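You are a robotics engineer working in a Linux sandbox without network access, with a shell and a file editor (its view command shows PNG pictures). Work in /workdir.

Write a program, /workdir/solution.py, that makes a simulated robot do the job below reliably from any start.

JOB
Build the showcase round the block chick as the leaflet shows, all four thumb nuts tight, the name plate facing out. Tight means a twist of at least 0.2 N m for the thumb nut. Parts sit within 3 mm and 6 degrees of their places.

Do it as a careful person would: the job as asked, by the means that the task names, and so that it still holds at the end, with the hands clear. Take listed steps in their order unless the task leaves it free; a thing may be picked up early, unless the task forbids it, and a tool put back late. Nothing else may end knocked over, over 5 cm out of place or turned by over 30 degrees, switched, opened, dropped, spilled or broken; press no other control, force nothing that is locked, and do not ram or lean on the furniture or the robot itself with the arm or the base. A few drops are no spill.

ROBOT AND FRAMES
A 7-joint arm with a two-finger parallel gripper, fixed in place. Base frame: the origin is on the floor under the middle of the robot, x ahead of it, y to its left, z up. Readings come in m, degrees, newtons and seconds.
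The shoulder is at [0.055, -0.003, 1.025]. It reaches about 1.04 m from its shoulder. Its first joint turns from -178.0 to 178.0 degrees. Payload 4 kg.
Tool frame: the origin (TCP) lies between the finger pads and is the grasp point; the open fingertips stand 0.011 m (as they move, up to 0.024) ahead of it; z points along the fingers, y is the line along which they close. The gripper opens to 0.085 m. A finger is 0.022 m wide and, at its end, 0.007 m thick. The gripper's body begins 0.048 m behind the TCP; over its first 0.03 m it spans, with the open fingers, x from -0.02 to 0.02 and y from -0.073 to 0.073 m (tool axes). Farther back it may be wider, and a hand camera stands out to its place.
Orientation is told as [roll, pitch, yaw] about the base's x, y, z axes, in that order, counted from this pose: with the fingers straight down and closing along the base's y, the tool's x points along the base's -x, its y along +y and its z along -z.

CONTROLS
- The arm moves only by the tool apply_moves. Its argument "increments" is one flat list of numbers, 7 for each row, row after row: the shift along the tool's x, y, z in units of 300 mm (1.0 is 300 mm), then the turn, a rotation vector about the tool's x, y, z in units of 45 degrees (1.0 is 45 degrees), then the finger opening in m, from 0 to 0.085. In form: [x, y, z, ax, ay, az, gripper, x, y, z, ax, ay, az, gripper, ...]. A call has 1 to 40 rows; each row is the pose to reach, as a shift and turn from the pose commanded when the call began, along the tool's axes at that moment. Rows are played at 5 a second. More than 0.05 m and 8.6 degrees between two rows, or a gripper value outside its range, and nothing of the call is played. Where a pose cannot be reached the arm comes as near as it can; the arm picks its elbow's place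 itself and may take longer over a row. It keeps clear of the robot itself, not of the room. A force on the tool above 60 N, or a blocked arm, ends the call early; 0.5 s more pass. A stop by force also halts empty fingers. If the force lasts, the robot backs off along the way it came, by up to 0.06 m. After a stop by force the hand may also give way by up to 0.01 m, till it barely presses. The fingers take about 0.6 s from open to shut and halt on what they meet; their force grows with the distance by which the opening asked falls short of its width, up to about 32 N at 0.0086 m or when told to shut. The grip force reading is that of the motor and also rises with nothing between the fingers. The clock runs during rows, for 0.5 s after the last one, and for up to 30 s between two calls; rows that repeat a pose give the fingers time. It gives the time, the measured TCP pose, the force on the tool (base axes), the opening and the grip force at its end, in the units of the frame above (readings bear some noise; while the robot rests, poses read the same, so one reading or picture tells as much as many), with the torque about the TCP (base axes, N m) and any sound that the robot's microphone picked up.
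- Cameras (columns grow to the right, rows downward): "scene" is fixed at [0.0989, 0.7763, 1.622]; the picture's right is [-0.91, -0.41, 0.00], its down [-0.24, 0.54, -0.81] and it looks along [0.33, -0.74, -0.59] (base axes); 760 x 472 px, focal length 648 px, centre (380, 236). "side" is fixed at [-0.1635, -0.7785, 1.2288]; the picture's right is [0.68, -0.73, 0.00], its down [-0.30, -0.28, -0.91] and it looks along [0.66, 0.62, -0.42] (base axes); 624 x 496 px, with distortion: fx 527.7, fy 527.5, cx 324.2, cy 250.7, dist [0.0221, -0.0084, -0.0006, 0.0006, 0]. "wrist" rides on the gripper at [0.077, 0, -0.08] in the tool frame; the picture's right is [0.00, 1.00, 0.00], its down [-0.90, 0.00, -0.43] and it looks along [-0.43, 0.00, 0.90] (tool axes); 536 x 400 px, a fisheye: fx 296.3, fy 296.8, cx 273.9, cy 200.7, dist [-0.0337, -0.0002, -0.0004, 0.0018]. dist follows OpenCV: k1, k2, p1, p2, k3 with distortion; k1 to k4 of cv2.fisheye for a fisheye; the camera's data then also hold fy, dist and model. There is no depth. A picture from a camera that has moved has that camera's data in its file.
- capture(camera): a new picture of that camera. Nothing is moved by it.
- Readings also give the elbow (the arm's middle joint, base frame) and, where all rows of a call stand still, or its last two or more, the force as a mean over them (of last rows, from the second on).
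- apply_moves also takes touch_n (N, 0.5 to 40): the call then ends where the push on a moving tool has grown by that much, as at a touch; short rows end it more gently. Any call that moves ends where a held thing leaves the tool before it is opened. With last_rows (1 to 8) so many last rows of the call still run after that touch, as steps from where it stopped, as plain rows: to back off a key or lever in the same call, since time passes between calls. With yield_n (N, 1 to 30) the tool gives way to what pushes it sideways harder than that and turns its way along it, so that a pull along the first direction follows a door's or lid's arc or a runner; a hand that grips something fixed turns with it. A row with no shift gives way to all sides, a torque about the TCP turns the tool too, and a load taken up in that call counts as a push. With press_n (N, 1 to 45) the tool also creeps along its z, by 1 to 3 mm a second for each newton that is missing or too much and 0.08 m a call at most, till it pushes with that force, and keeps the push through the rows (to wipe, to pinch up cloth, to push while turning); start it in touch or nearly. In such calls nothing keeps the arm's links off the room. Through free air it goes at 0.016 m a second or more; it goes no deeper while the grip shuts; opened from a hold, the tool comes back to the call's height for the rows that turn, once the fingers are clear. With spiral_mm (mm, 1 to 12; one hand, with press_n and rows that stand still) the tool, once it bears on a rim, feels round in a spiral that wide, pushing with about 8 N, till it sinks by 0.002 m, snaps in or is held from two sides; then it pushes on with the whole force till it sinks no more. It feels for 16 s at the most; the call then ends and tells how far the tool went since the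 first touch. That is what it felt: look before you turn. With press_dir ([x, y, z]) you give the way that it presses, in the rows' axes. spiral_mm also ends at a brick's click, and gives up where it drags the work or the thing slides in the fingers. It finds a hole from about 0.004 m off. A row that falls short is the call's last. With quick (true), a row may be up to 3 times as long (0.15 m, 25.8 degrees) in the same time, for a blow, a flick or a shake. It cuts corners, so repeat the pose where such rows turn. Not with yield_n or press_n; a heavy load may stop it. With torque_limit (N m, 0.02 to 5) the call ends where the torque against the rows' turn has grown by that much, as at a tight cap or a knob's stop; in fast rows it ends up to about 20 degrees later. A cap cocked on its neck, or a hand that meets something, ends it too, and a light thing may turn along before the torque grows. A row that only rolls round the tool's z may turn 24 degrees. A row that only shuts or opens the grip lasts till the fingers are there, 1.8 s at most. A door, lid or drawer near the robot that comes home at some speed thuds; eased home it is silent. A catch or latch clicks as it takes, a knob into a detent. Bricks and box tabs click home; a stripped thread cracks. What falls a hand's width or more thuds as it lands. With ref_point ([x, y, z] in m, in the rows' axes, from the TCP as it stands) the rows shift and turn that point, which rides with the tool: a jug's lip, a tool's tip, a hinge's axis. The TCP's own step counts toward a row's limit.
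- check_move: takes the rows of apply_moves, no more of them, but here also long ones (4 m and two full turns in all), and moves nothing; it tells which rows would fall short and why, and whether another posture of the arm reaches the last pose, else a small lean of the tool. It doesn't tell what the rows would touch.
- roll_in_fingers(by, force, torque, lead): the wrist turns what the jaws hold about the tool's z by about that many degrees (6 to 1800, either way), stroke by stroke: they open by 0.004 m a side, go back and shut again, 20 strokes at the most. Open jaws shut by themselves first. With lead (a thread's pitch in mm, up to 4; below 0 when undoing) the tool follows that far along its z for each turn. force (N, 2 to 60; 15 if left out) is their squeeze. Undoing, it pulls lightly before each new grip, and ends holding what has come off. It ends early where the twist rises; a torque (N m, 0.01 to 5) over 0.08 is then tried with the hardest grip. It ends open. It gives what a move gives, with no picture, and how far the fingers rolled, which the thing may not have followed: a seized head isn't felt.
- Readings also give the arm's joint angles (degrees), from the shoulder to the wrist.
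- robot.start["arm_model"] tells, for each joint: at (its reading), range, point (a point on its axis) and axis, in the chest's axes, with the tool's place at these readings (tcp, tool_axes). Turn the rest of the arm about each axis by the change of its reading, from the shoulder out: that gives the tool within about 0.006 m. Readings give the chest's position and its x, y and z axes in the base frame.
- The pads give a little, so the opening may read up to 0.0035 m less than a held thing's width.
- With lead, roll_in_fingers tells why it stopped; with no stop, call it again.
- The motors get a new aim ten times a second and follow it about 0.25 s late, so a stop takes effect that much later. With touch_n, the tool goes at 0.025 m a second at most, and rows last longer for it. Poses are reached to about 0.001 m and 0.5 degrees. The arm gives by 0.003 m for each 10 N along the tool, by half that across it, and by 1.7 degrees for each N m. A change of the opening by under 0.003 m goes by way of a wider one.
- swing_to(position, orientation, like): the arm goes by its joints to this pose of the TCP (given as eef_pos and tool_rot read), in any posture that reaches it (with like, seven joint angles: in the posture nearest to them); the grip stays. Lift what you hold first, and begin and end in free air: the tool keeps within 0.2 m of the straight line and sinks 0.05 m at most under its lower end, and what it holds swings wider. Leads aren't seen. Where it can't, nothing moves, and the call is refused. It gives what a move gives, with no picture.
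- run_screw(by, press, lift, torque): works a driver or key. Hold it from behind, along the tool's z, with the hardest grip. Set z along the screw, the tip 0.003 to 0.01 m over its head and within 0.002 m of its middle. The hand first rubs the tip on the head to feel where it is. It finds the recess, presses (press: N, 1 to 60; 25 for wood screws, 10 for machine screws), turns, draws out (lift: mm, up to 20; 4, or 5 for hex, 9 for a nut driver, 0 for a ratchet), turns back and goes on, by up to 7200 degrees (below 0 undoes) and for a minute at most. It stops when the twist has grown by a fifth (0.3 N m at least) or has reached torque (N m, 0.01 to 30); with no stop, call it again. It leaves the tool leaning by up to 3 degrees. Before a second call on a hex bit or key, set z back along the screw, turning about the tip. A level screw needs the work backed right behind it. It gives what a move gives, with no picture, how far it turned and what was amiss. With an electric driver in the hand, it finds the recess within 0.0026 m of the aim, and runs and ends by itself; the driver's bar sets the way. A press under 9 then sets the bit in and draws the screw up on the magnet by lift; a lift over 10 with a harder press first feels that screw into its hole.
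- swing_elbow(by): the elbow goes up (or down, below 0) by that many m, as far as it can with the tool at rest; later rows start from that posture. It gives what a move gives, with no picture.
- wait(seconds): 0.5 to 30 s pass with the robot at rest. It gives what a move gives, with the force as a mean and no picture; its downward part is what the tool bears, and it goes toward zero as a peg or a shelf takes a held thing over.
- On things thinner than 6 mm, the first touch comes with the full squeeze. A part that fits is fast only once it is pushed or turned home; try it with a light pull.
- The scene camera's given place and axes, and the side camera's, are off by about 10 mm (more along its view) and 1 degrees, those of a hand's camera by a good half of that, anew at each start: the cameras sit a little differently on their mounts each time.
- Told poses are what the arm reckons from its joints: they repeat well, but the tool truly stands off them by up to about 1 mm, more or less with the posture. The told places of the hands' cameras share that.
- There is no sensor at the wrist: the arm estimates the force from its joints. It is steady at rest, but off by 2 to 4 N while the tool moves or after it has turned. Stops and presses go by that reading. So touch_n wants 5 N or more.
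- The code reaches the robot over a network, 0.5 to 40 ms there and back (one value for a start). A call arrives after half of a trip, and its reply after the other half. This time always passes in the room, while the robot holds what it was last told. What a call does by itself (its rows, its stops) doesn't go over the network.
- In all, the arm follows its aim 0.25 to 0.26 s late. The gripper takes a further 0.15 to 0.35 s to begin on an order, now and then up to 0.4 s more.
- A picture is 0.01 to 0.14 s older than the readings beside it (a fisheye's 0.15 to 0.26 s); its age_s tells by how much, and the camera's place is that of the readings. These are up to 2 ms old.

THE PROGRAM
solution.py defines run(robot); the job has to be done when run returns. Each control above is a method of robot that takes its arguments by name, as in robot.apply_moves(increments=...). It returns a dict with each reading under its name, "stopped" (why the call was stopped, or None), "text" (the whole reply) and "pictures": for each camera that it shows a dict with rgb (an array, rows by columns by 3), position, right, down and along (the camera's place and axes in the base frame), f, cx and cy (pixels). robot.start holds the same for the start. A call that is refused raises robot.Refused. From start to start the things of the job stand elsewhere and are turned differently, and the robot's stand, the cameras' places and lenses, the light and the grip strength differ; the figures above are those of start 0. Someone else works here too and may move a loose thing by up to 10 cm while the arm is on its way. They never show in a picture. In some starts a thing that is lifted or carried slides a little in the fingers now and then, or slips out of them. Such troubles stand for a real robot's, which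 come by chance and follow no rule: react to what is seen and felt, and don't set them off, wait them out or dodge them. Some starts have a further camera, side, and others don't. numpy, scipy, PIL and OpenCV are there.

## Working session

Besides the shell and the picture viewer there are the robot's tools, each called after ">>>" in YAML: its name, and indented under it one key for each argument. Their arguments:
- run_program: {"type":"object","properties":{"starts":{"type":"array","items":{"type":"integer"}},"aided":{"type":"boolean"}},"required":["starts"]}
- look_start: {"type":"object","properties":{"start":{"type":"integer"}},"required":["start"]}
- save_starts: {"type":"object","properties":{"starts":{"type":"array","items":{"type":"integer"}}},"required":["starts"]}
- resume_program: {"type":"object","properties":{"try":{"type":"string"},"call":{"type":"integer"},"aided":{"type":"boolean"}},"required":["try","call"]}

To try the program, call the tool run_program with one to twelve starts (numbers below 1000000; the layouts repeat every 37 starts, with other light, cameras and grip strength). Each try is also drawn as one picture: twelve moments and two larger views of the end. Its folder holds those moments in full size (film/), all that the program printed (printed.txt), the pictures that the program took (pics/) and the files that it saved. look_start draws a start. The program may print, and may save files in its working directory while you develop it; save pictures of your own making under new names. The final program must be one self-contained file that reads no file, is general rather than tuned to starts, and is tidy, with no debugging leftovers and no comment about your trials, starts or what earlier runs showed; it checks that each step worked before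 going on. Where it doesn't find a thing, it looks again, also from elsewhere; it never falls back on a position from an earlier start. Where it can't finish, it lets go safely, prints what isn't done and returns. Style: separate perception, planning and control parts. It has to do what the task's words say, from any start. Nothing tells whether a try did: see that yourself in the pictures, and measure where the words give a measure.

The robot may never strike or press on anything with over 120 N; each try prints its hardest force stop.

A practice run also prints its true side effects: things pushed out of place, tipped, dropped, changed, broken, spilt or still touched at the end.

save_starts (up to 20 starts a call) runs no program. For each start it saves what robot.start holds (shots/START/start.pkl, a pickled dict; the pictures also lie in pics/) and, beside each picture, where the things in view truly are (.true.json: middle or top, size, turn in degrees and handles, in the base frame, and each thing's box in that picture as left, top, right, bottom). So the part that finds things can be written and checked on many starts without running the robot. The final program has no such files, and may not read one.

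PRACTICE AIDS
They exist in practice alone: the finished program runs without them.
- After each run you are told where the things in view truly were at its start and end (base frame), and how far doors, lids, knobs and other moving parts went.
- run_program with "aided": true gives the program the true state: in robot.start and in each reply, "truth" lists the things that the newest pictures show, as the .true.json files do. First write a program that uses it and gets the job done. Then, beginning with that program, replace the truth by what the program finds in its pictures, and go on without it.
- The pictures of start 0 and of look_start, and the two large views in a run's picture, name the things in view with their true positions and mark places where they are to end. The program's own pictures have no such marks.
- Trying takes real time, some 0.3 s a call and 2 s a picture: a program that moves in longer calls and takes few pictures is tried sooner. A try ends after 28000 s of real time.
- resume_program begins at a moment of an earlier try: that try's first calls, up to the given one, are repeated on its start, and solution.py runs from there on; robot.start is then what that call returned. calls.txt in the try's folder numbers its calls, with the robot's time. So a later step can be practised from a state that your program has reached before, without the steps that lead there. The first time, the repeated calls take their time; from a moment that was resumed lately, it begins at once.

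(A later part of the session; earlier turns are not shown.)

```bash
cd /workdir; cat > tmp/summ2.py <<'E'
import json,glob,pickle,sys
import numpy as np
def truth(s):
    T={}
    for f in glob.glob(f'shots/{s}/pics/*.true.json'):
        for t in json.load(open(f))['things']:
            T[(t['name'],tuple(t['centre']))]=t
    return list(T.values())
for s in range(37):
    T=truth(s)
    posts=[t for t in T if t['name']=='slotted post']
    panes=[t for t in T if t['name']=='clear pane']
    pc=np.mean([t['centre'] for t in posts],0); 
    yaw=panes[0]['yaw']; a=np.radians(yaw)
    u=np.array([np.cos(a),np.sin(a)]); v=np.array([-u[1],u[0]])
    def loc(t):
        d=np.array(t['centre'][:2])-pc[:2]; return f"({d@u:.3f},{d@v:.3f},{t['centre'][2]:.3f},y{(t['yaw']-yaw+180)%360-180:.0f}" + (f",T{t['tilt']}" if t['tilt'] else '')+")"
    print(s,np.round(pc[:2],3),yaw,len(posts),len(panes),[ (t['yaw']-yaw) for t in posts+panes if t['yaw']!=yaw],' '.join(t['name'].split()[1][:5]+loc(t) for t in sorted(T,key=lambda t:t['name']) if t['name'] not in('slotted post','clear pane')))
E
python3 tmp/summ2.py
python3 -c "
import cv2, numpy as np
for k in range(3):
    ims=[cv2.resize(cv2.imread(f'shots/{s}/pics/000_scene.png'),(600,373)) for s in range(1+12*k,13+12*k)]
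    cv2.imwrite(f'tmp/m{k}.png',np.vstack([np.hstack(ims[i*3:i*3+3]) for i in range(4)]))
"
```

```text
0 [ 0.475 -0.045] -90.0 4 4 [] chick(0.328,0.057,0.776,y97) plate(0.320,0.110,0.763,y0) turnt(0.480,-0.095,0.762,y0) base(0.144,0.010,0.816,y97) lid(0.460,0.060,0.765,y0) beari(0.313,-0.006,0.754,y-104) nut(0.339,-0.178,0.747,y164) nut(0.231,-0.186,0.747,y159)
1 [0.438 0.446] -45.0 4 4 [] chick(0.387,-0.103,0.776,y161) plate(0.320,0.110,0.763,y0) turnt(0.510,-0.106,0.762,y122) base(0.170,0.030,0.816,y0) lid(0.460,0.060,0.765,y0) beari(0.219,-0.186,0.745,y88) nut(-0.132,-0.124,0.756,y137) nut(0.025,-0.185,0.747,y112)
2 [0.475 0.055] -90.0 4 4 [] chick(0.305,0.015,0.776,y-85) plate(0.320,0.110,0.763,y0) turnt(0.422,-0.088,0.762,y-177) base(0.150,0.024,0.816,y-169) lid(0.460,0.060,0.765,y0) beari(0.325,-0.070,0.754,y167) nut(-0.236,-0.088,0.750,y74,T32) nut(-0.074,-0.181,0.747,y76)
3 [0.262 0.481] -45.0 4 4 [] chick(0.186,-0.109,0.776,y170) plate(0.321,0.110,0.763,y0) turnt(0.480,-0.095,0.762,y0) base(0.170,0.030,0.816,y0) lid(0.460,0.060,0.765,y0) beari(0.288,-0.125,0.754,y-168) nut(-0.022,-0.189,0.747,y-64) nut(0.044,-0.045,0.756,y28)
4 [0.368 0.375] -45.0 4 4 [] chick(0.123,-0.130,0.776,y-70) plate(0.321,0.110,0.763,y0) turnt(0.480,-0.095,0.762,y0) base(0.162,0.037,0.816,y-175) lid(0.460,0.060,0.765,y0) beari(0.317,-0.130,0.754,y154) nut(0.055,-0.187,0.747,y5) nut(-0.059,-0.181,0.747,y100)
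5 [0.332 0.481] -45.0 4 4 [] chick(0.331,-0.039,0.776,y112) plate(0.320,0.109,0.763,y0) turnt(0.480,-0.095,0.762,y0) base(0.142,0.031,0.816,y-179) lid(0.460,0.060,0.765,y0) beari(0.292,0.050,0.754,y-146) nut(-0.175,-0.134,0.756,y-15) nut(-0.046,-0.133,0.756,y146)
6 [0.438 0.446] -45.0 4 4 [] chick(0.323,0.047,0.776,y8) plate(0.320,0.110,0.763,y0) turnt(0.480,-0.095,0.762,y0) base(0.170,0.030,0.816,y0) lid(0.460,0.060,0.765,y0) beari(0.196,-0.107,0.754,y100) nut(0.322,-0.068,0.756,y-103) nut(-0.146,-0.182,0.747,y-65)
7 [0.368 0.446] -45.0 4 4 [] chick(0.325,-0.025,0.776,y14) plate(0.320,0.110,0.763,y0) turnt(0.511,-0.107,0.762,y-22) base(0.170,0.030,0.816,y0) lid(0.460,0.060,0.765,y0) beari(0.323,0.054,0.754,y130) nut(0.046,-0.096,0.756,y-167) nut(0.098,-0.182,0.747,y-79)
8 [0.332 0.481] -45.0 4 4 [] chick(0.160,-0.140,0.776,y-98) plate(0.320,0.109,0.763,y0) turnt(0.480,-0.095,0.762,y0) base(0.170,0.030,0.816,y0) lid(0.460,0.060,0.765,y0) beari(0.378,-0.062,0.754,y-14) nut(0.098,0.170,0.750,y21,T32) nut(-0.137,-0.189,0.747,y60)
9 [0.403 0.481] -45.0 4 4 [] chick(0.313,0.043,0.776,y48) plate(0.320,0.110,0.763,y0) turnt(0.480,-0.095,0.762,y0) base(0.170,0.030,0.816,y0) lid(0.460,0.060,0.765,y0) beari(0.123,-0.105,0.754,y83) nut(0.330,-0.177,0.747,y-78) nut(-0.153,-0.180,0.747,y-117)
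10 [0.475 0.155] -90.0 4 4 [] chick(0.334,0.028,0.776,y106) plate(0.320,0.110,0.763,y0) turnt(0.480,-0.095,0.762,y0) base(0.170,0.030,0.816,y0) lid(0.460,0.060,0.765,y0) beari(0.349,-0.181,0.745,y35) nut(0.092,-0.142,0.756,y-147) nut(0.306,-0.072,0.756,y91)
11 [0.262 0.481] -45.0 4 4 [] chick(0.330,-0.022,0.776,y-103) plate(0.321,0.110,0.763,y0) turnt(0.480,-0.095,0.762,y0) base(0.170,0.030,0.816,y0) lid(0.460,0.060,0.765,y0) beari(0.353,-0.132,0.754,y113) nut(-0.030,-0.186,0.747,y-150) nut(0.243,-0.170,0.750,y19,T33)
12 [0.438 0.446] -45.0 4 4 [] chick(0.344,0.021,0.776,y178) plate(0.320,0.110,0.763,y0) turnt(0.480,-0.095,0.762,y0) base(0.170,0.030,0.816,y0) lid(0.460,0.060,0.765,y0) beari(0.381,-0.134,0.754,y-33) nut(0.050,0.057,0.756,y-68) nut(0.024,-0.190,0.747,y-66)
13 [0.403 0.481] -45.0 4 4 [] chick(0.334,0.066,0.776,y71) plate(0.320,0.110,0.763,y0) turnt(0.449,-0.105,0.762,y36) base(0.173,0.024,0.816,y-177) lid(0.460,0.060,0.765,y0) beari(0.173,-0.134,0.754,y-78) nut(-0.144,-0.185,0.747,y63) nut(-0.162,-0.122,0.756,y76)
14 [0.368 0.446] -45.0 4 4 [] chick(0.279,0.007,0.776,y-179) plate(0.319,0.110,0.763,y0) turnt(0.433,-0.090,0.762,y173) base(0.136,0.066,0.817,y-89,T1) lid(0.459,0.060,0.765,y0) beari(0.316,-0.088,0.754,y-44) nut(0.138,-0.172,0.750,y-30,T30) nut(0.075,-0.083,0.756,y-55)
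15 [0.438 0.375] -45.0 4 4 [] chick(0.147,-0.179,0.771,y-32,T10) plate(0.320,0.109,0.763,y0) turnt(0.505,-0.101,0.762,y-177) base(0.170,0.030,0.816,y0) lid(0.460,0.060,0.765,y0) beari(0.285,-0.121,0.754,y26) nut(0.042,0.109,0.756,y-153) nut(0.071,-0.175,0.747,y-61)
16 [0.403 0.34 ] -45.0 4 4 [] chick(0.310,-0.060,0.776,y-70) plate(0.320,0.110,0.763,y0) turnt(0.480,-0.095,0.762,y0) base(0.170,0.029,0.816,y0) lid(0.460,0.060,0.765,y0) beari(0.142,-0.184,0.745,y-74) nut(-0.138,-0.147,0.756,y112) nut(0.207,-0.147,0.756,y20)
17 [0.475 0.105] -90.0 4 4 [] chick(0.320,0.009,0.776,y0) plate(0.320,0.110,0.763,y0) turnt(0.506,-0.102,0.762,y-52) base(0.140,0.027,0.816,y-101) lid(0.460,0.060,0.765,y0) beari(0.282,-0.124,0.754,y175) nut(0.237,-0.186,0.747,y-37) nut(0.308,-0.047,0.756,y119)
18 [0.475 0.055] -90.0 4 4 [] chick(0.279,-0.120,0.776,y-88) plate(0.320,0.110,0.763,y0) turnt(0.458,-0.096,0.762,y-163) base(0.170,0.030,0.816,y0) lid(0.460,0.060,0.765,y0) beari(0.346,-0.085,0.754,y95) nut(0.311,-0.192,0.747,y40) nut(0.049,0.044,0.756,y-127)
19 [0.368 0.446] -45.0 4 4 [] chick(0.337,-0.118,0.776,y167) plate(0.320,0.110,0.763,y0) turnt(0.486,-0.106,0.762,y1) base(0.170,0.030,0.816,y0) lid(0.460,0.060,0.765,y0) beari(0.269,-0.182,0.745,y-152) nut(-0.114,-0.191,0.747,y-78) nut(0.040,-0.030,0.756,y-103)
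20 [0.332 0.41 ] -45.0 4 4 [] chick(0.320,0.009,0.776,y0) plate(0.319,0.110,0.763,y0) turnt(0.480,-0.094,0.762,y0) base(0.170,0.030,0.816,y0) lid(0.460,0.060,0.765,y0) beari(0.374,-0.122,0.754,y-147) nut(-0.205,-0.139,0.756,y-35) nut(0.177,-0.181,0.747,y174)
21 [0.332 0.41 ] -45.0 4 4 [] chick(0.314,0.046,0.776,y169) plate(0.319,0.110,0.763,y0) turnt(0.480,-0.094,0.762,y0) base(0.170,0.030,0.816,y0) lid(0.460,0.060,0.765,y0) beari(0.316,-0.109,0.754,y-87) nut(0.309,-0.177,0.747,y118) nut(0.001,-0.190,0.747,y177)
22 [0.475 0.005] -90.0 4 4 [] chick(0.315,-0.029,0.776,y-123) plate(0.320,0.110,0.763,y0) turnt(0.465,-0.102,0.762,y-66) base(0.170,0.030,0.816,y0) lid(0.460,0.060,0.765,y0) beari(0.302,0.060,0.754,y-146) nut(0.074,-0.188,0.747,y20) nut(-0.113,-0.126,0.756,y-106)
23 [0.368 0.446] -45.0 4 4 [] chick(0.307,-0.021,0.776,y-170) plate(0.320,0.110,0.763,y0) turnt(0.480,-0.095,0.762,y0) base(0.170,0.030,0.816,y0) lid(0.460,0.060,0.765,y0) beari(0.322,-0.127,0.754,y141) nut(0.390,-0.129,0.756,y-27) nut(-0.124,-0.128,0.756,y-18)
24 [0.297 0.446] -45.0 4 4 [] chick(0.304,-0.010,0.776,y-117) plate(0.320,0.110,0.763,y0) turnt(0.480,-0.095,0.762,y0) base(0.170,0.029,0.816,y0) lid(0.460,0.060,0.765,y0) beari(0.359,-0.124,0.754,y-98) nut(0.303,-0.173,0.750,y151,T29) nut(0.070,-0.125,0.756,y97)
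25 [0.438 0.446] -45.0 4 4 [] chick(0.335,0.021,0.776,y92) plate(0.320,0.110,0.763,y0) turnt(0.480,-0.095,0.762,y0) base(0.170,0.030,0.816,y0) lid(0.460,0.060,0.765,y0) beari(0.323,-0.124,0.754,y84) nut(0.233,-0.170,0.750,y-64,T34) nut(-0.178,-0.139,0.756,y-165)
26 [0.297 0.446] -45.0 4 4 [] chick(0.295,0.020,0.776,y173) plate(0.320,0.110,0.763,y0) turnt(0.480,-0.095,0.762,y0) base(0.145,0.021,0.816,y179) lid(0.460,0.060,0.765,y0) beari(0.361,-0.113,0.754,y110) nut(0.302,0.074,0.756,y88) nut(0.352,-0.180,0.747,y34)
27 [0.438 0.375] -45.0 4 4 [] chick(0.316,0.067,0.776,y-14) plate(0.320,0.109,0.763,y0) turnt(0.480,-0.095,0.762,y0) base(0.170,0.030,0.816,y0) lid(0.460,0.060,0.765,y0) beari(0.301,-0.186,0.745,y178) nut(0.206,-0.188,0.747,y-68) nut(0.351,-0.099,0.756,y132)
28 [0.312 0.481] -45.0 4 4 [] chick(0.320,0.009,0.776,y0) plate(0.320,0.109,0.763,y0) turnt(0.513,-0.099,0.762,y-17) base(0.170,0.030,0.816,y0) lid(0.460,0.060,0.765,y0) beari(0.336,-0.131,0.754,y-35) nut(0.266,-0.104,0.756,y-46) nut(0.126,-0.174,0.747,y89)
29 [0.403 0.41 ] -45.0 4 4 [] chick(0.407,-0.180,0.766,y-84,T37) plate(0.320,0.110,0.763,y0) turnt(0.479,-0.095,0.762,y0) base(0.170,0.030,0.816,y0) lid(0.460,0.060,0.765,y0) beari(0.333,-0.103,0.754,y-78) nut(0.308,0.023,0.756,y-96) nut(0.123,-0.140,0.756,y-161)
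30 [0.475 0.005] -90.0 4 4 [] chick(0.215,-0.110,0.776,y-57) plate(0.320,0.110,0.763,y0) turnt(0.480,-0.095,0.762,y0) base(0.170,0.030,0.816,y0) lid(0.460,0.060,0.765,y0) beari(0.362,-0.070,0.754,y18) nut(-0.015,-0.171,0.750,y15,T33) nut(0.122,-0.171,0.750,y1,T30)
31 [0.403 0.481] -45.0 4 4 [] chick(0.304,0.061,0.776,y-4) plate(0.320,0.110,0.763,y0) turnt(0.480,-0.095,0.762,y0) base(0.170,0.030,0.816,y0) lid(0.460,0.060,0.765,y0) beari(0.332,-0.104,0.754,y-1) nut(0.128,-0.187,0.747,y-152) nut(0.266,-0.129,0.756,y-139)
32 [0.332 0.481] -45.0 4 4 [] chick(0.241,-0.126,0.776,y54) plate(0.320,0.109,0.763,y0) turnt(0.469,-0.094,0.762,y79) base(0.150,0.048,0.817,y103,T1) lid(0.460,0.060,0.765,y0) beari(0.360,-0.076,0.754,y2) nut(-0.021,-0.191,0.747,y-134) nut(-0.077,-0.184,0.747,y-163)
33 [0.332 0.552] -45.0 4 4 [] chick(0.183,-0.099,0.776,y-103) plate(0.320,0.110,0.763,y0) turnt(0.480,-0.095,0.762,y0) base(0.146,0.056,0.816,y89) lid(0.460,0.060,0.765,y0) beari(0.335,-0.097,0.754,y72) nut(0.095,-0.078,0.756,y148) nut(-0.113,-0.136,0.756,y50)
34 [0.475 0.105] -90.0 4 4 [] chick(0.238,-0.127,0.776,y125) plate(0.320,0.110,0.763,y0) turnt(0.475,-0.104,0.762,y103) base(0.170,0.030,0.816,y0) lid(0.460,0.060,0.765,y0) beari(0.320,-0.058,0.754,y-81) nut(0.125,-0.174,0.747,y-23) nut(0.055,-0.026,0.756,y8)
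35 [0.321 0.476] -45.0 4 4 [] chick(0.336,0.060,0.776,y-35) plate(0.320,0.110,0.763,y0) turnt(0.479,-0.095,0.762,y0) base(0.117,0.037,0.816,y-178) lid(0.474,0.053,0.765,y91) beari(0.340,-0.067,0.754,y166) nut(-0.165,0.128,0.756,y-97) nut(0.244,0.108,0.756,y163)
36 [0.475 0.155] -90.0 4 4 [] chick(0.320,0.009,0.776,y0) plate(0.320,0.110,0.763,y0) turnt(0.480,-0.095,0.762,y0) base(0.170,0.030,0.816,y0) lid(0.460,0.060,0.765,y0) beari(0.105,-0.112,0.754,y129) nut(0.047,0.129,0.756,y104) nut(0.440,-0.187,0.747,y-116)
```

View /workdir/tmp/m0.png

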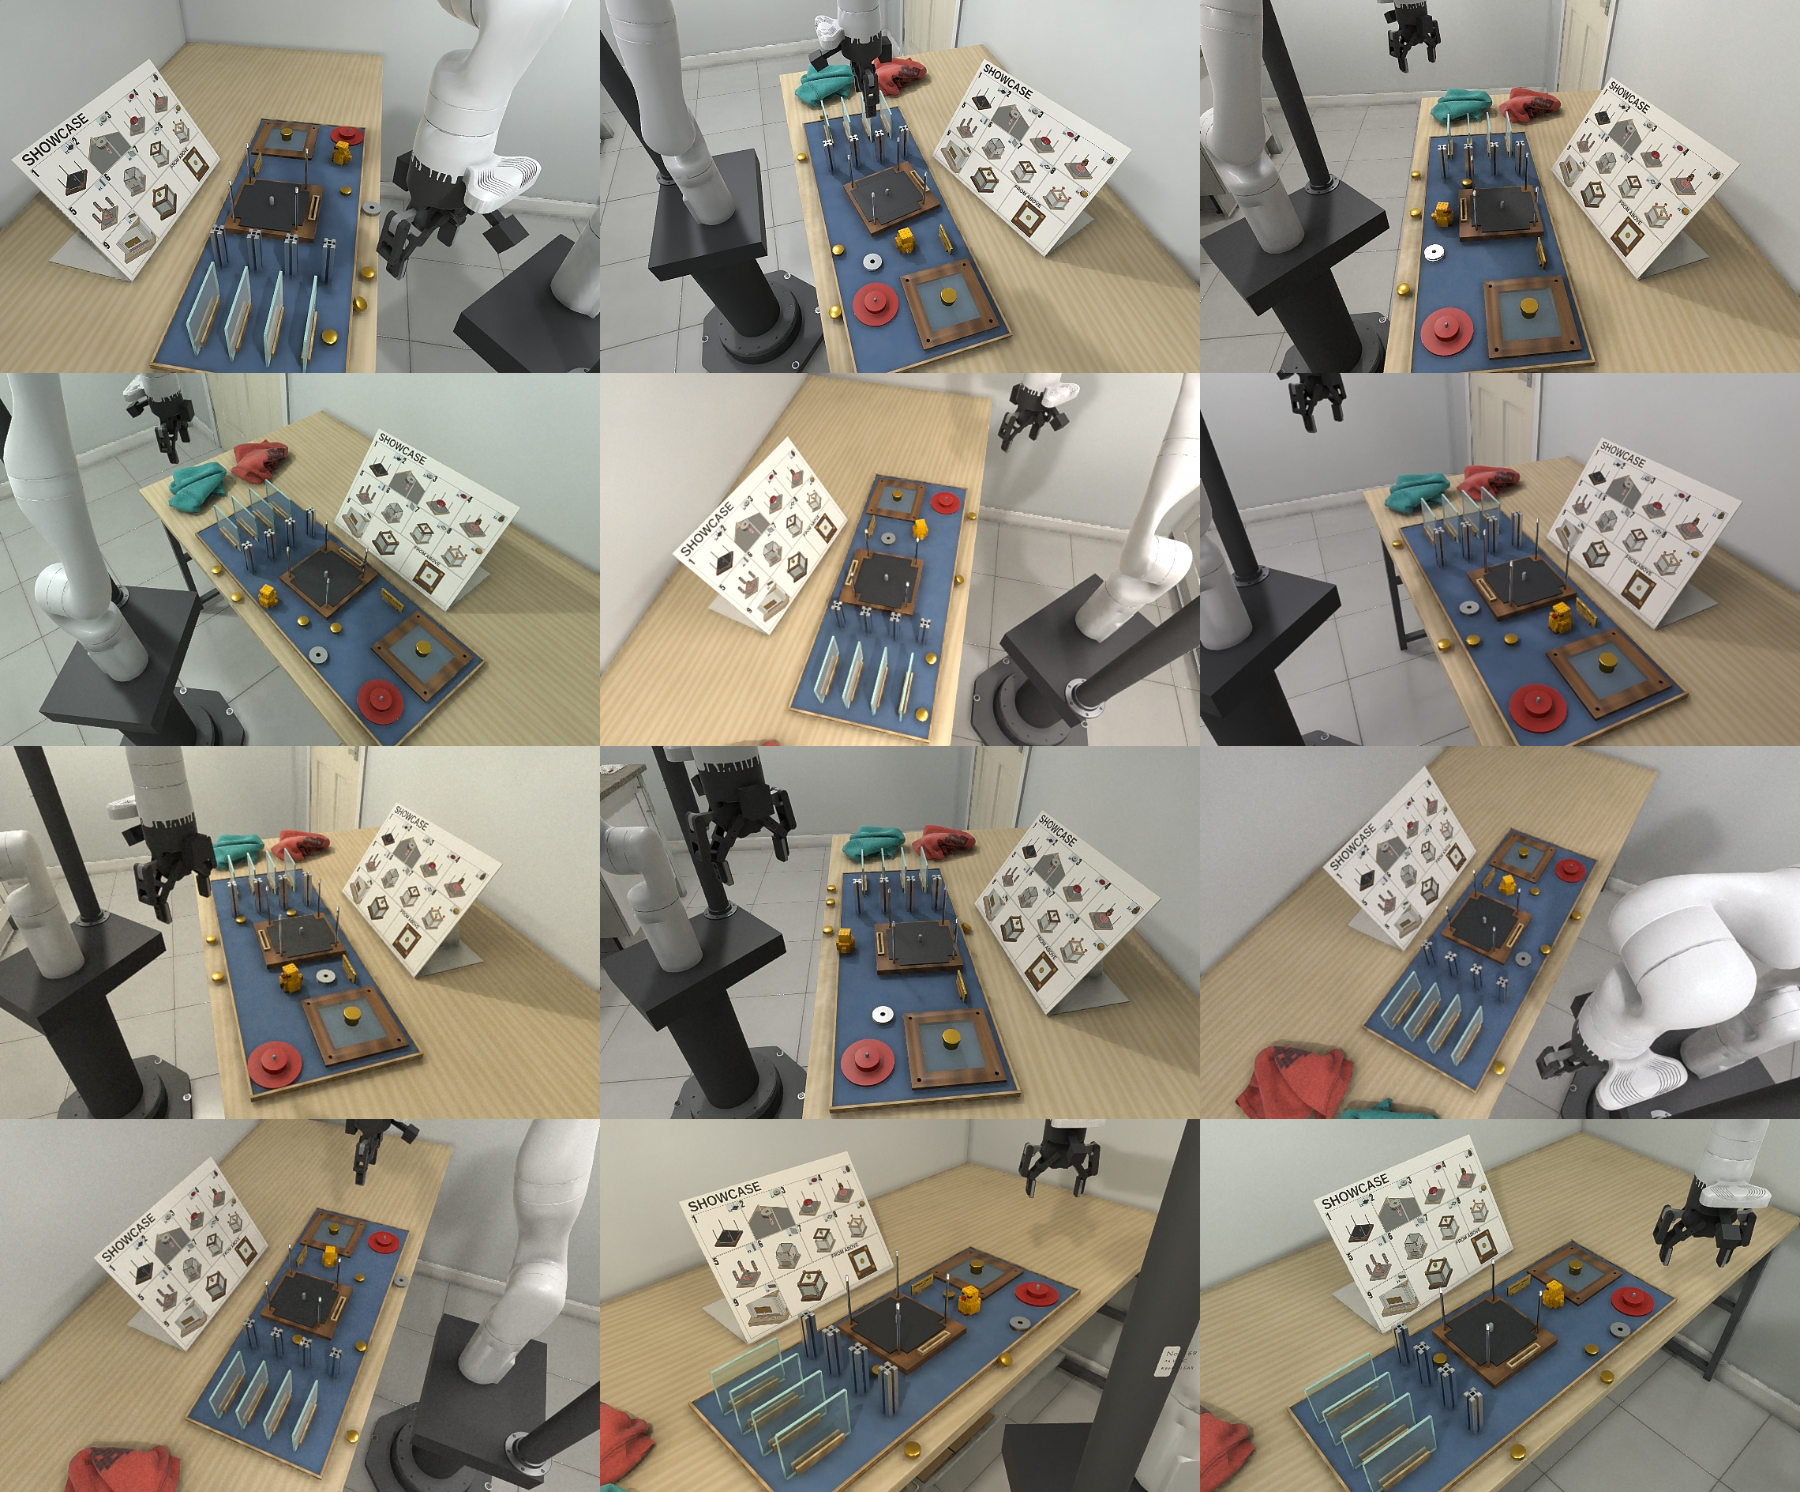

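```bash
cd /workdir; cat > tmp/cam.py <<'E'
import numpy as np, cv2, json
def load(path):
    c=json.load(open(path.replace('.png','.json')))
    c['rgb']=cv2.imread(path)[:,:,::-1].copy()
    return c
def axes(c): return np.array([c['right'],c['down'],c['along']],float)
def ray(c,uv):
    uv=np.atleast_2d(uv).astype(float)
    x=(uv[:,0]-c['cx'])/c['f']; y=(uv[:,1]-c['cy'])/c.get('fy',c['f'])
    if c.get('model')=='fisheye':
        k=c['dist']; td=np.hypot(x,y)+1e-12; t=td.copy()
        for _ in range(10): t=td/(1+k[0]*t**2+k[1]*t**4+k[2]*t**6+k[3]*t**8)
        d=np.stack([np.sin(t)*x/td,np.sin(t)*y/td,np.cos(t)],1)
    else:
        d=np.stack([x,y,np.ones_like(x)],1); d/=np.linalg.norm(d,axis=1)[:,None]
    return d@axes(c)
def proj(c,P):
    q=(np.atleast_2d(P)-c['position'])@axes(c).T
    if c.get('model')=='fisheye':
        k=c['dist']; r=np.hypot(q[:,0],q[:,1])+1e-12; t=np.arctan2(r,q[:,2]); td=t*(1+k[0]*t**2+k[1]*t**4+k[2]*t**6+k[3]*t**8)
        x=q[:,0]/r*td;y=q[:,1]/r*td
    else: x=q[:,0]/q[:,2];y=q[:,1]/q[:,2]
    return np.stack([c['cx']+c['f']*x,c['cy']+c.get('fy',c['f'])*y],1)
def tri(obs):
    A=np.zeros((3,3));b=np.zeros(3)
    for c,uv in obs:
        d=ray(c,uv)[0];M=np.eye(3)-np.outer(d,d);A+=M;b+=M@np.array(c['position'])
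    return np.linalg.solve(A,b)
def onz(c,uv,z):
    d=ray(c,uv);p=np.array(c['position']);return p+d*((z-p[2])/d[:,2])[:,None]
E
python3 -c "
import sys; sys.path.insert(0,'tmp')
from cam import *
a=load('shots/0/pics/000_scene.png');b=load('shots/0/pics/000_side.png')
for p,q in [((355,403),(893,218)),((712,252),(1198,291)),((822,515),(1025,611)),((502,711),(773,463))]:
    print(tri([(a,np.array(p)/2.2),(b,np.array(q)/2.2)]))
for p,q in [((562,880),(335,548)),((944,1017),(335,548)),((1192,465),(1095,970)),((930,411),(1305,730))]:
    print(onz(a,np.array(p)/2.2,0.752),onz(b,np.array(q)/2.2,0.752))
"

```

```text
[ 0.91484079 -0.01975726  1.00879323]
[ 0.77815524 -0.41415964  1.00601026]
[ 0.64013887 -0.3619282   0.74864906]
[0.77595954 0.0342083  0.74885066]
[[0.58818582 0.20135406 0.752     ]] [[0.34850313 0.21632572 0.752     ]]
[[0.27710765 0.19452047 0.752     ]] [[0.34850313 0.21632572 0.752     ]]
[[ 0.27501582 -0.56775465  0.752     ]] [[ 0.33674204 -0.59944159  0.752     ]]
[[ 0.5772346  -0.55516731  0.752     ]] [[ 0.66635019 -0.60184047  0.752     ]]
```

```bash
cd /workdir; mkdir -p dev; cat > dev/mini.py <<'E'
import numpy as np, cv2, pickle, time
from scipy.spatial.transform import Rotation as Rot
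R0=np.diag([-1.,1,-1])
def rot_of(rpy): return Rot.from_euler('xyz',rpy,degrees=True).as_matrix()@R0
def down(yaw): return rot_of([0,0,yaw])
CAM=np.array([0.077,0,-0.08]); CA=np.array([[0,1,0],[-0.9026,0,-0.4304],[-0.4304,0,0.9026]])
class Arm:
    def __init__(s,robot):
        s.r=robot; s.last=robot.start; s.g=0.085; s.sync()
    def sync(s):
        s.p=np.array(s.last['eef_pos'],float); s.R=rot_of(s.last['tool_rot'])
    def rows(s,way,step=0.045,ang=8):
        out=[];p,R=s.p,s.R
        for w in way:
            q,Q=np.array(w[0],float),w[1]; g=w[2] if len(w)>2 else s.g
            rv=Rot.from_matrix(R.T@Q).as_rotvec()
            n=max(1,int(np.ceil(max(np.linalg.norm(q-p)/step,np.degrees(np.linalg.norm(rv))/ang))))
            for i in range(1,n+1):
                out.append((p+(q-p)*i/n,R@Rot.from_rotvec(rv*i/n).as_matrix(),g))
            p,R=q,Q
        return out
    def play(s,rows,**kw):
        while rows:
            part,rows=rows[:40],rows[40:]
            inc=[]
            for q,Q,g in part:
                inc+=list(s.R.T@(q-s.p)/0.3)+list(np.degrees(Rot.from_matrix(s.R.T@Q).as_rotvec())/45)+[g]
            s.last=s.r.apply_moves(increments=[float(v) for v in inc],**kw)
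            s.p,s.R,s.g=part[-1]
            if s.last['stopped'] or kw.get('press_n') or kw.get('yield_n'):
                s.sync(); break
        return s.last
    def go(s,p,R=None,g=None,step=0.045,**kw):
        return s.play(s.rows([(p,s.R if R is None else R,s.g if g is None else g)],step),**kw)
    def grip(s,g,n=1):
        return s.play([(s.p,s.R,g)]*n)
    def err(s):
        return np.round((np.array(s.last['eef_pos'])-s.p)*1000,2), np.round(np.degrees(Rot.from_matrix(rot_of(s.last['tool_rot'])@s.R.T).as_rotvec()),2)
    def snap(s,name,cam='wrist'):
        r=s.r.capture(camera=cam); r=dict(r); r['arm']={k:v for k,v in s.last.items() if k!='pictures'}
        pickle.dump(r,open(name+'.pkl','wb')); return r
def campose(target,look,dist,right):
    look=np.array(look,float);look/=np.linalg.norm(look)
    right=np.array(right,float);right-=look*(right@look);right/=np.linalg.norm(right)
    C=np.array([right,np.cross(look,right),look]).T
    R=C@CA; u,_,vt=np.linalg.svd(R); R=u@vt
    return np.array(target)-look*dist-R@CAM,R
E
cat dev/mini.py > solution.py; cat >> solution.py <<'E'
def run(robot):
    a=Arm(robot)
    t=time.time()
    r=a.go([0.35,-0.2,1.08],down(0)); print(r['text']); print({k:(v if k!='pictures' else list(v)) for k,v in r.items()}); print(a.err(),time.time()-t)
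    r=a.snap('top0'); print({k:(v if k!='pictures' else list(v)) for k,v in r.items()},time.time()-t)
    c=np.array([0.777,-0.19,0.878]); h=np.array([-0.33,-0.945,0]); up=np.array([0.138,-0.053,0.26]); up/=np.linalg.norm(up)
    n=np.cross(h,up); n*=np.sign(n[2])
    k=0
    for dv in (0.09,0.01,-0.07):
        for dh in ((-0.15,-0.05,0.05,0.15) if dv!=0.01 else (0.15,0.05,-0.05,-0.15)):
            look=-n+np.array([0,0,-0.35])
            p,R=campose(c+h*dh+up*(dv+0.02),look,0.19,-h)
            print(p)
            r=a.go(p,R); print(r['stopped'],a.err(),r['joint angles'])
            robot.wait(seconds=0.5)
            a.snap(f'leaf{k}'); k+=1
    a.go(a.p+[0,0,0.1])
    for i,(x,y) in enumerate([(0.48,-0.19),(0.47,-0.36),(0.53,-0.37),(0.4,-0.5),(0.53,-0.5),(0.3,-0.33),(0.47,-0.045),(0.47,0.09)]):
        a.go([x+0.02,y,0.96],down(0)); print(a.err(),a.last['joint angles'])
        a.snap(f'part{i}')
E
```

```text
(no output)
```

>>> run_program:
  starts: [0]
  aided: true

```text
start 0: the program ran to its end; ended at 51 s after 55 calls; force stops 0; side effects: none; picture: runs/003_start0/film.png
truly, at the start (base frame, m): showcase base middle [0.485, -0.189, 0.816], turned 7.0 degrees; thrust bearing middle [0.469, -0.358, 0.754], turned 166.0 degrees; red turntable middle [0.38, -0.525, 0.762], turned -90.0 degrees; block chick middle [0.532, -0.373, 0.776], turned 7.0 degrees; showcase lid middle [0.535, -0.505, 0.765], turned -90.0 degrees; slotted post middle [0.37, -0.045, 0.799], turned -90.0 degrees; clear pane middle [0.385, 0.09, 0.797], turned -90.0 degrees; slotted post middle [0.44, -0.045, 0.799], turned -90.0 degrees; clear pane middle [0.445, 0.09, 0.797], turned -90.0 degrees; slotted post middle [0.51, -0.045, 0.799],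 turned -90.0 degrees; clear pane middle [0.505, 0.09, 0.797], turned -90.0 degrees; slotted post middle [0.58, -0.045, 0.799], turned -90.0 degrees; clear pane middle [0.565, 0.09, 0.797], turned -90.0 degrees; name plate middle [0.585, -0.365, 0.763], turned -90.0 degrees; thumb nut middle [0.297, -0.384, 0.747], turned 74.0 degrees; thumb nut middle [0.289, -0.276, 0.747], turned 69.0 degrees
truly, at the end (base frame, m): showcase base middle [0.485, -0.189, 0.816], turned 7.0 degrees; thrust bearing middle [0.469, -0.358, 0.754], turned 166.0 degrees; red turntable middle [0.38, -0.525, 0.762], turned -90.0 degrees; block chick middle [0.532, -0.373, 0.776], turned 7.0 degrees; showcase lid middle [0.535, -0.505, 0.765], turned -90.0 degrees; slotted post middle [0.37, -0.045, 0.799], turned -90.0 degrees; clear pane middle [0.385, 0.09, 0.797], turned -90.0 degrees; slotted post middle [0.44, -0.045, 0.799], turned -90.0 degrees; clear pane middle [0.445, 0.09, 0.797], turned -90.0 degrees; slotted post middle [0.51, -0.045, 0.799], turned -90.0 degrees; clear pane middle [0.505, 0.09, 0.797], turned -90.0 degrees; slotted post middle [0.58, -0.045, 0.799], turned -90.0 degrees; clear pane middle [0.565, 0.09, 0.797], turned -90.0 degrees; name plate middle [0.585, -0.365, 0.763], turned -90.0 degrees; thumb nut middle [0.297, -0.384, 0.747], turned 74.0 degrees; thumb nut middle [0.289, -0.276, 0.747], turned 69.0 degrees
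 -0.1502689   1.05774334]
None (array([-55.07, -19.03,   2.16]), array([0.79, 2.12, 2.38])) [5.6, 62.4, 100.1, 37.0, -86.1, 100.5, -162.5]
[ 0.77696599 -0.2447689   1.05774334]
None (array([-50.47, -19.93,   2.96]), array([0.73, 2.25, 2.35])) [-4.2, 62.0, 98.7, 35.6, -87.8, 101.1, -155.1]
[ 0.74396599 -0.3392689   1.05774334]
None (array([-46.27, -21.53,   4.16]), array([0.73, 2.25, 2.45])) [-18.3, 61.4, 92.5, 25.1, -88.1, 100.8, -153.1]
[ 0.70705364 -0.32509242  0.98819835]
None (array([-50.05, -22.31,   5.2 ]), array([0.34, 1.95, 2.35])) [-4.6, 66.4, 98.9, 57.8, -87.7, 97.1, -133.0]
[ 0.74005364 -0.23059242  0.98819835]
None (array([-53.75, -21.71,   4.5 ]), array([0.43, 2.24, 2.25])) [7.1, 66.9, 101.6, 62.7, -86.0, 96.6, -139.0]
[ 0.77305364 -0.13609242  0.98819835]
None (array([-57.55, -19.31,   5.3 ]), array([0.43, 2.24, 2.25])) [17.2, 67.7, 103.4, 63.0, -84.9, 96.0, -148.0]
[ 0.80605364 -0.04159242  0.98819835]
None (array([-61.45, -18.81,   3.6 ]), array([0.52, 2.21, 2.28])) [24.6, 68.9, 104.4, 58.6, -84.9, 95.7, -159.5]
[ 0.7691413  -0.02741594  0.91865335]
None (array([-64.84, -19.28,   5.75]), array([0.46, 2.02, 2.38])) [32.6, 74.3, 104.3, 77.3, -86.6, 91.0, -149.8]
[ 0.7361413  -0.12191594  0.91865335]
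None (array([-61.04, -20.98,   6.35]), array([0.61, 2.18, 2.32])) [23.9, 72.8, 103.1, 81.1, -86.9, 91.8, -137.5]
[ 0.7031413  -0.21641594  0.91865335]
None (array([-56.64, -21.98,   6.65]), array([0.61, 2.18, 2.42])) [13.3, 71.4, 101.1, 80.7, -87.6, 92.4, -127.7]
[ 0.6701413  -0.31091594  0.91865335]
None (array([-53.34, -23.88,   7.65]), array([0.61, 2.18, 2.42])) [1.1, 70.8, 98.8, 75.8, -88.9, 93.5, -121.0]
(array([-56.2, -30.6,  15.5]), array([0.46, 1.71, 2.49])) [15.9, 57.9, 101.8, 92.6, -55.3, 99.3, -94.6]
(array([-48.8, -30.4,  14.5]), array([0.35, 2.31, 2.29])) [-11.4, 60.3, 91.6, 69.6, -60.0, 101.8, -93.0]
(array([-49. , -28.7,  12.2]), array([0.35, 2.31, 2.29])) [-15.0, 61.3, 85.2, 55.7, -61.2, 103.0, -104.9]
(array([-43.5, -33.7,  15.6]), array([0.55, 2.21, 2.39])) [-36.5, 61.7, 81.2, 46.8, -61.1, 103.8, -92.9]
(array([-56.7, -27.7,  10.5]), array([-0.04,  2.1 ,  2.2 ])) [-48.1, 68.5, 77.1, 2.4, -74.4, 112.2, -126.6]
(array([-62.7, -35.9,  18.2]), array([-0.04,  1.8 ,  2.3 ])) [-10.3, 47.9, 95.1, 98.3, -46.0, 87.5, -67.9]
(array([-74.6, -29.5,  13.8]), array([-0.04,  2.1 ,  2.2 ])) [40.6, 59.1, 112.4, 106.8, -51.4, 100.0, -101.9]
(array([-80. , -30.2,  13.1]), array([-0.04,  2.1 ,  2.2 ])) [62.5, 58.1, 112.5, 108.2, -50.7, 99.5, -122.5]
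```

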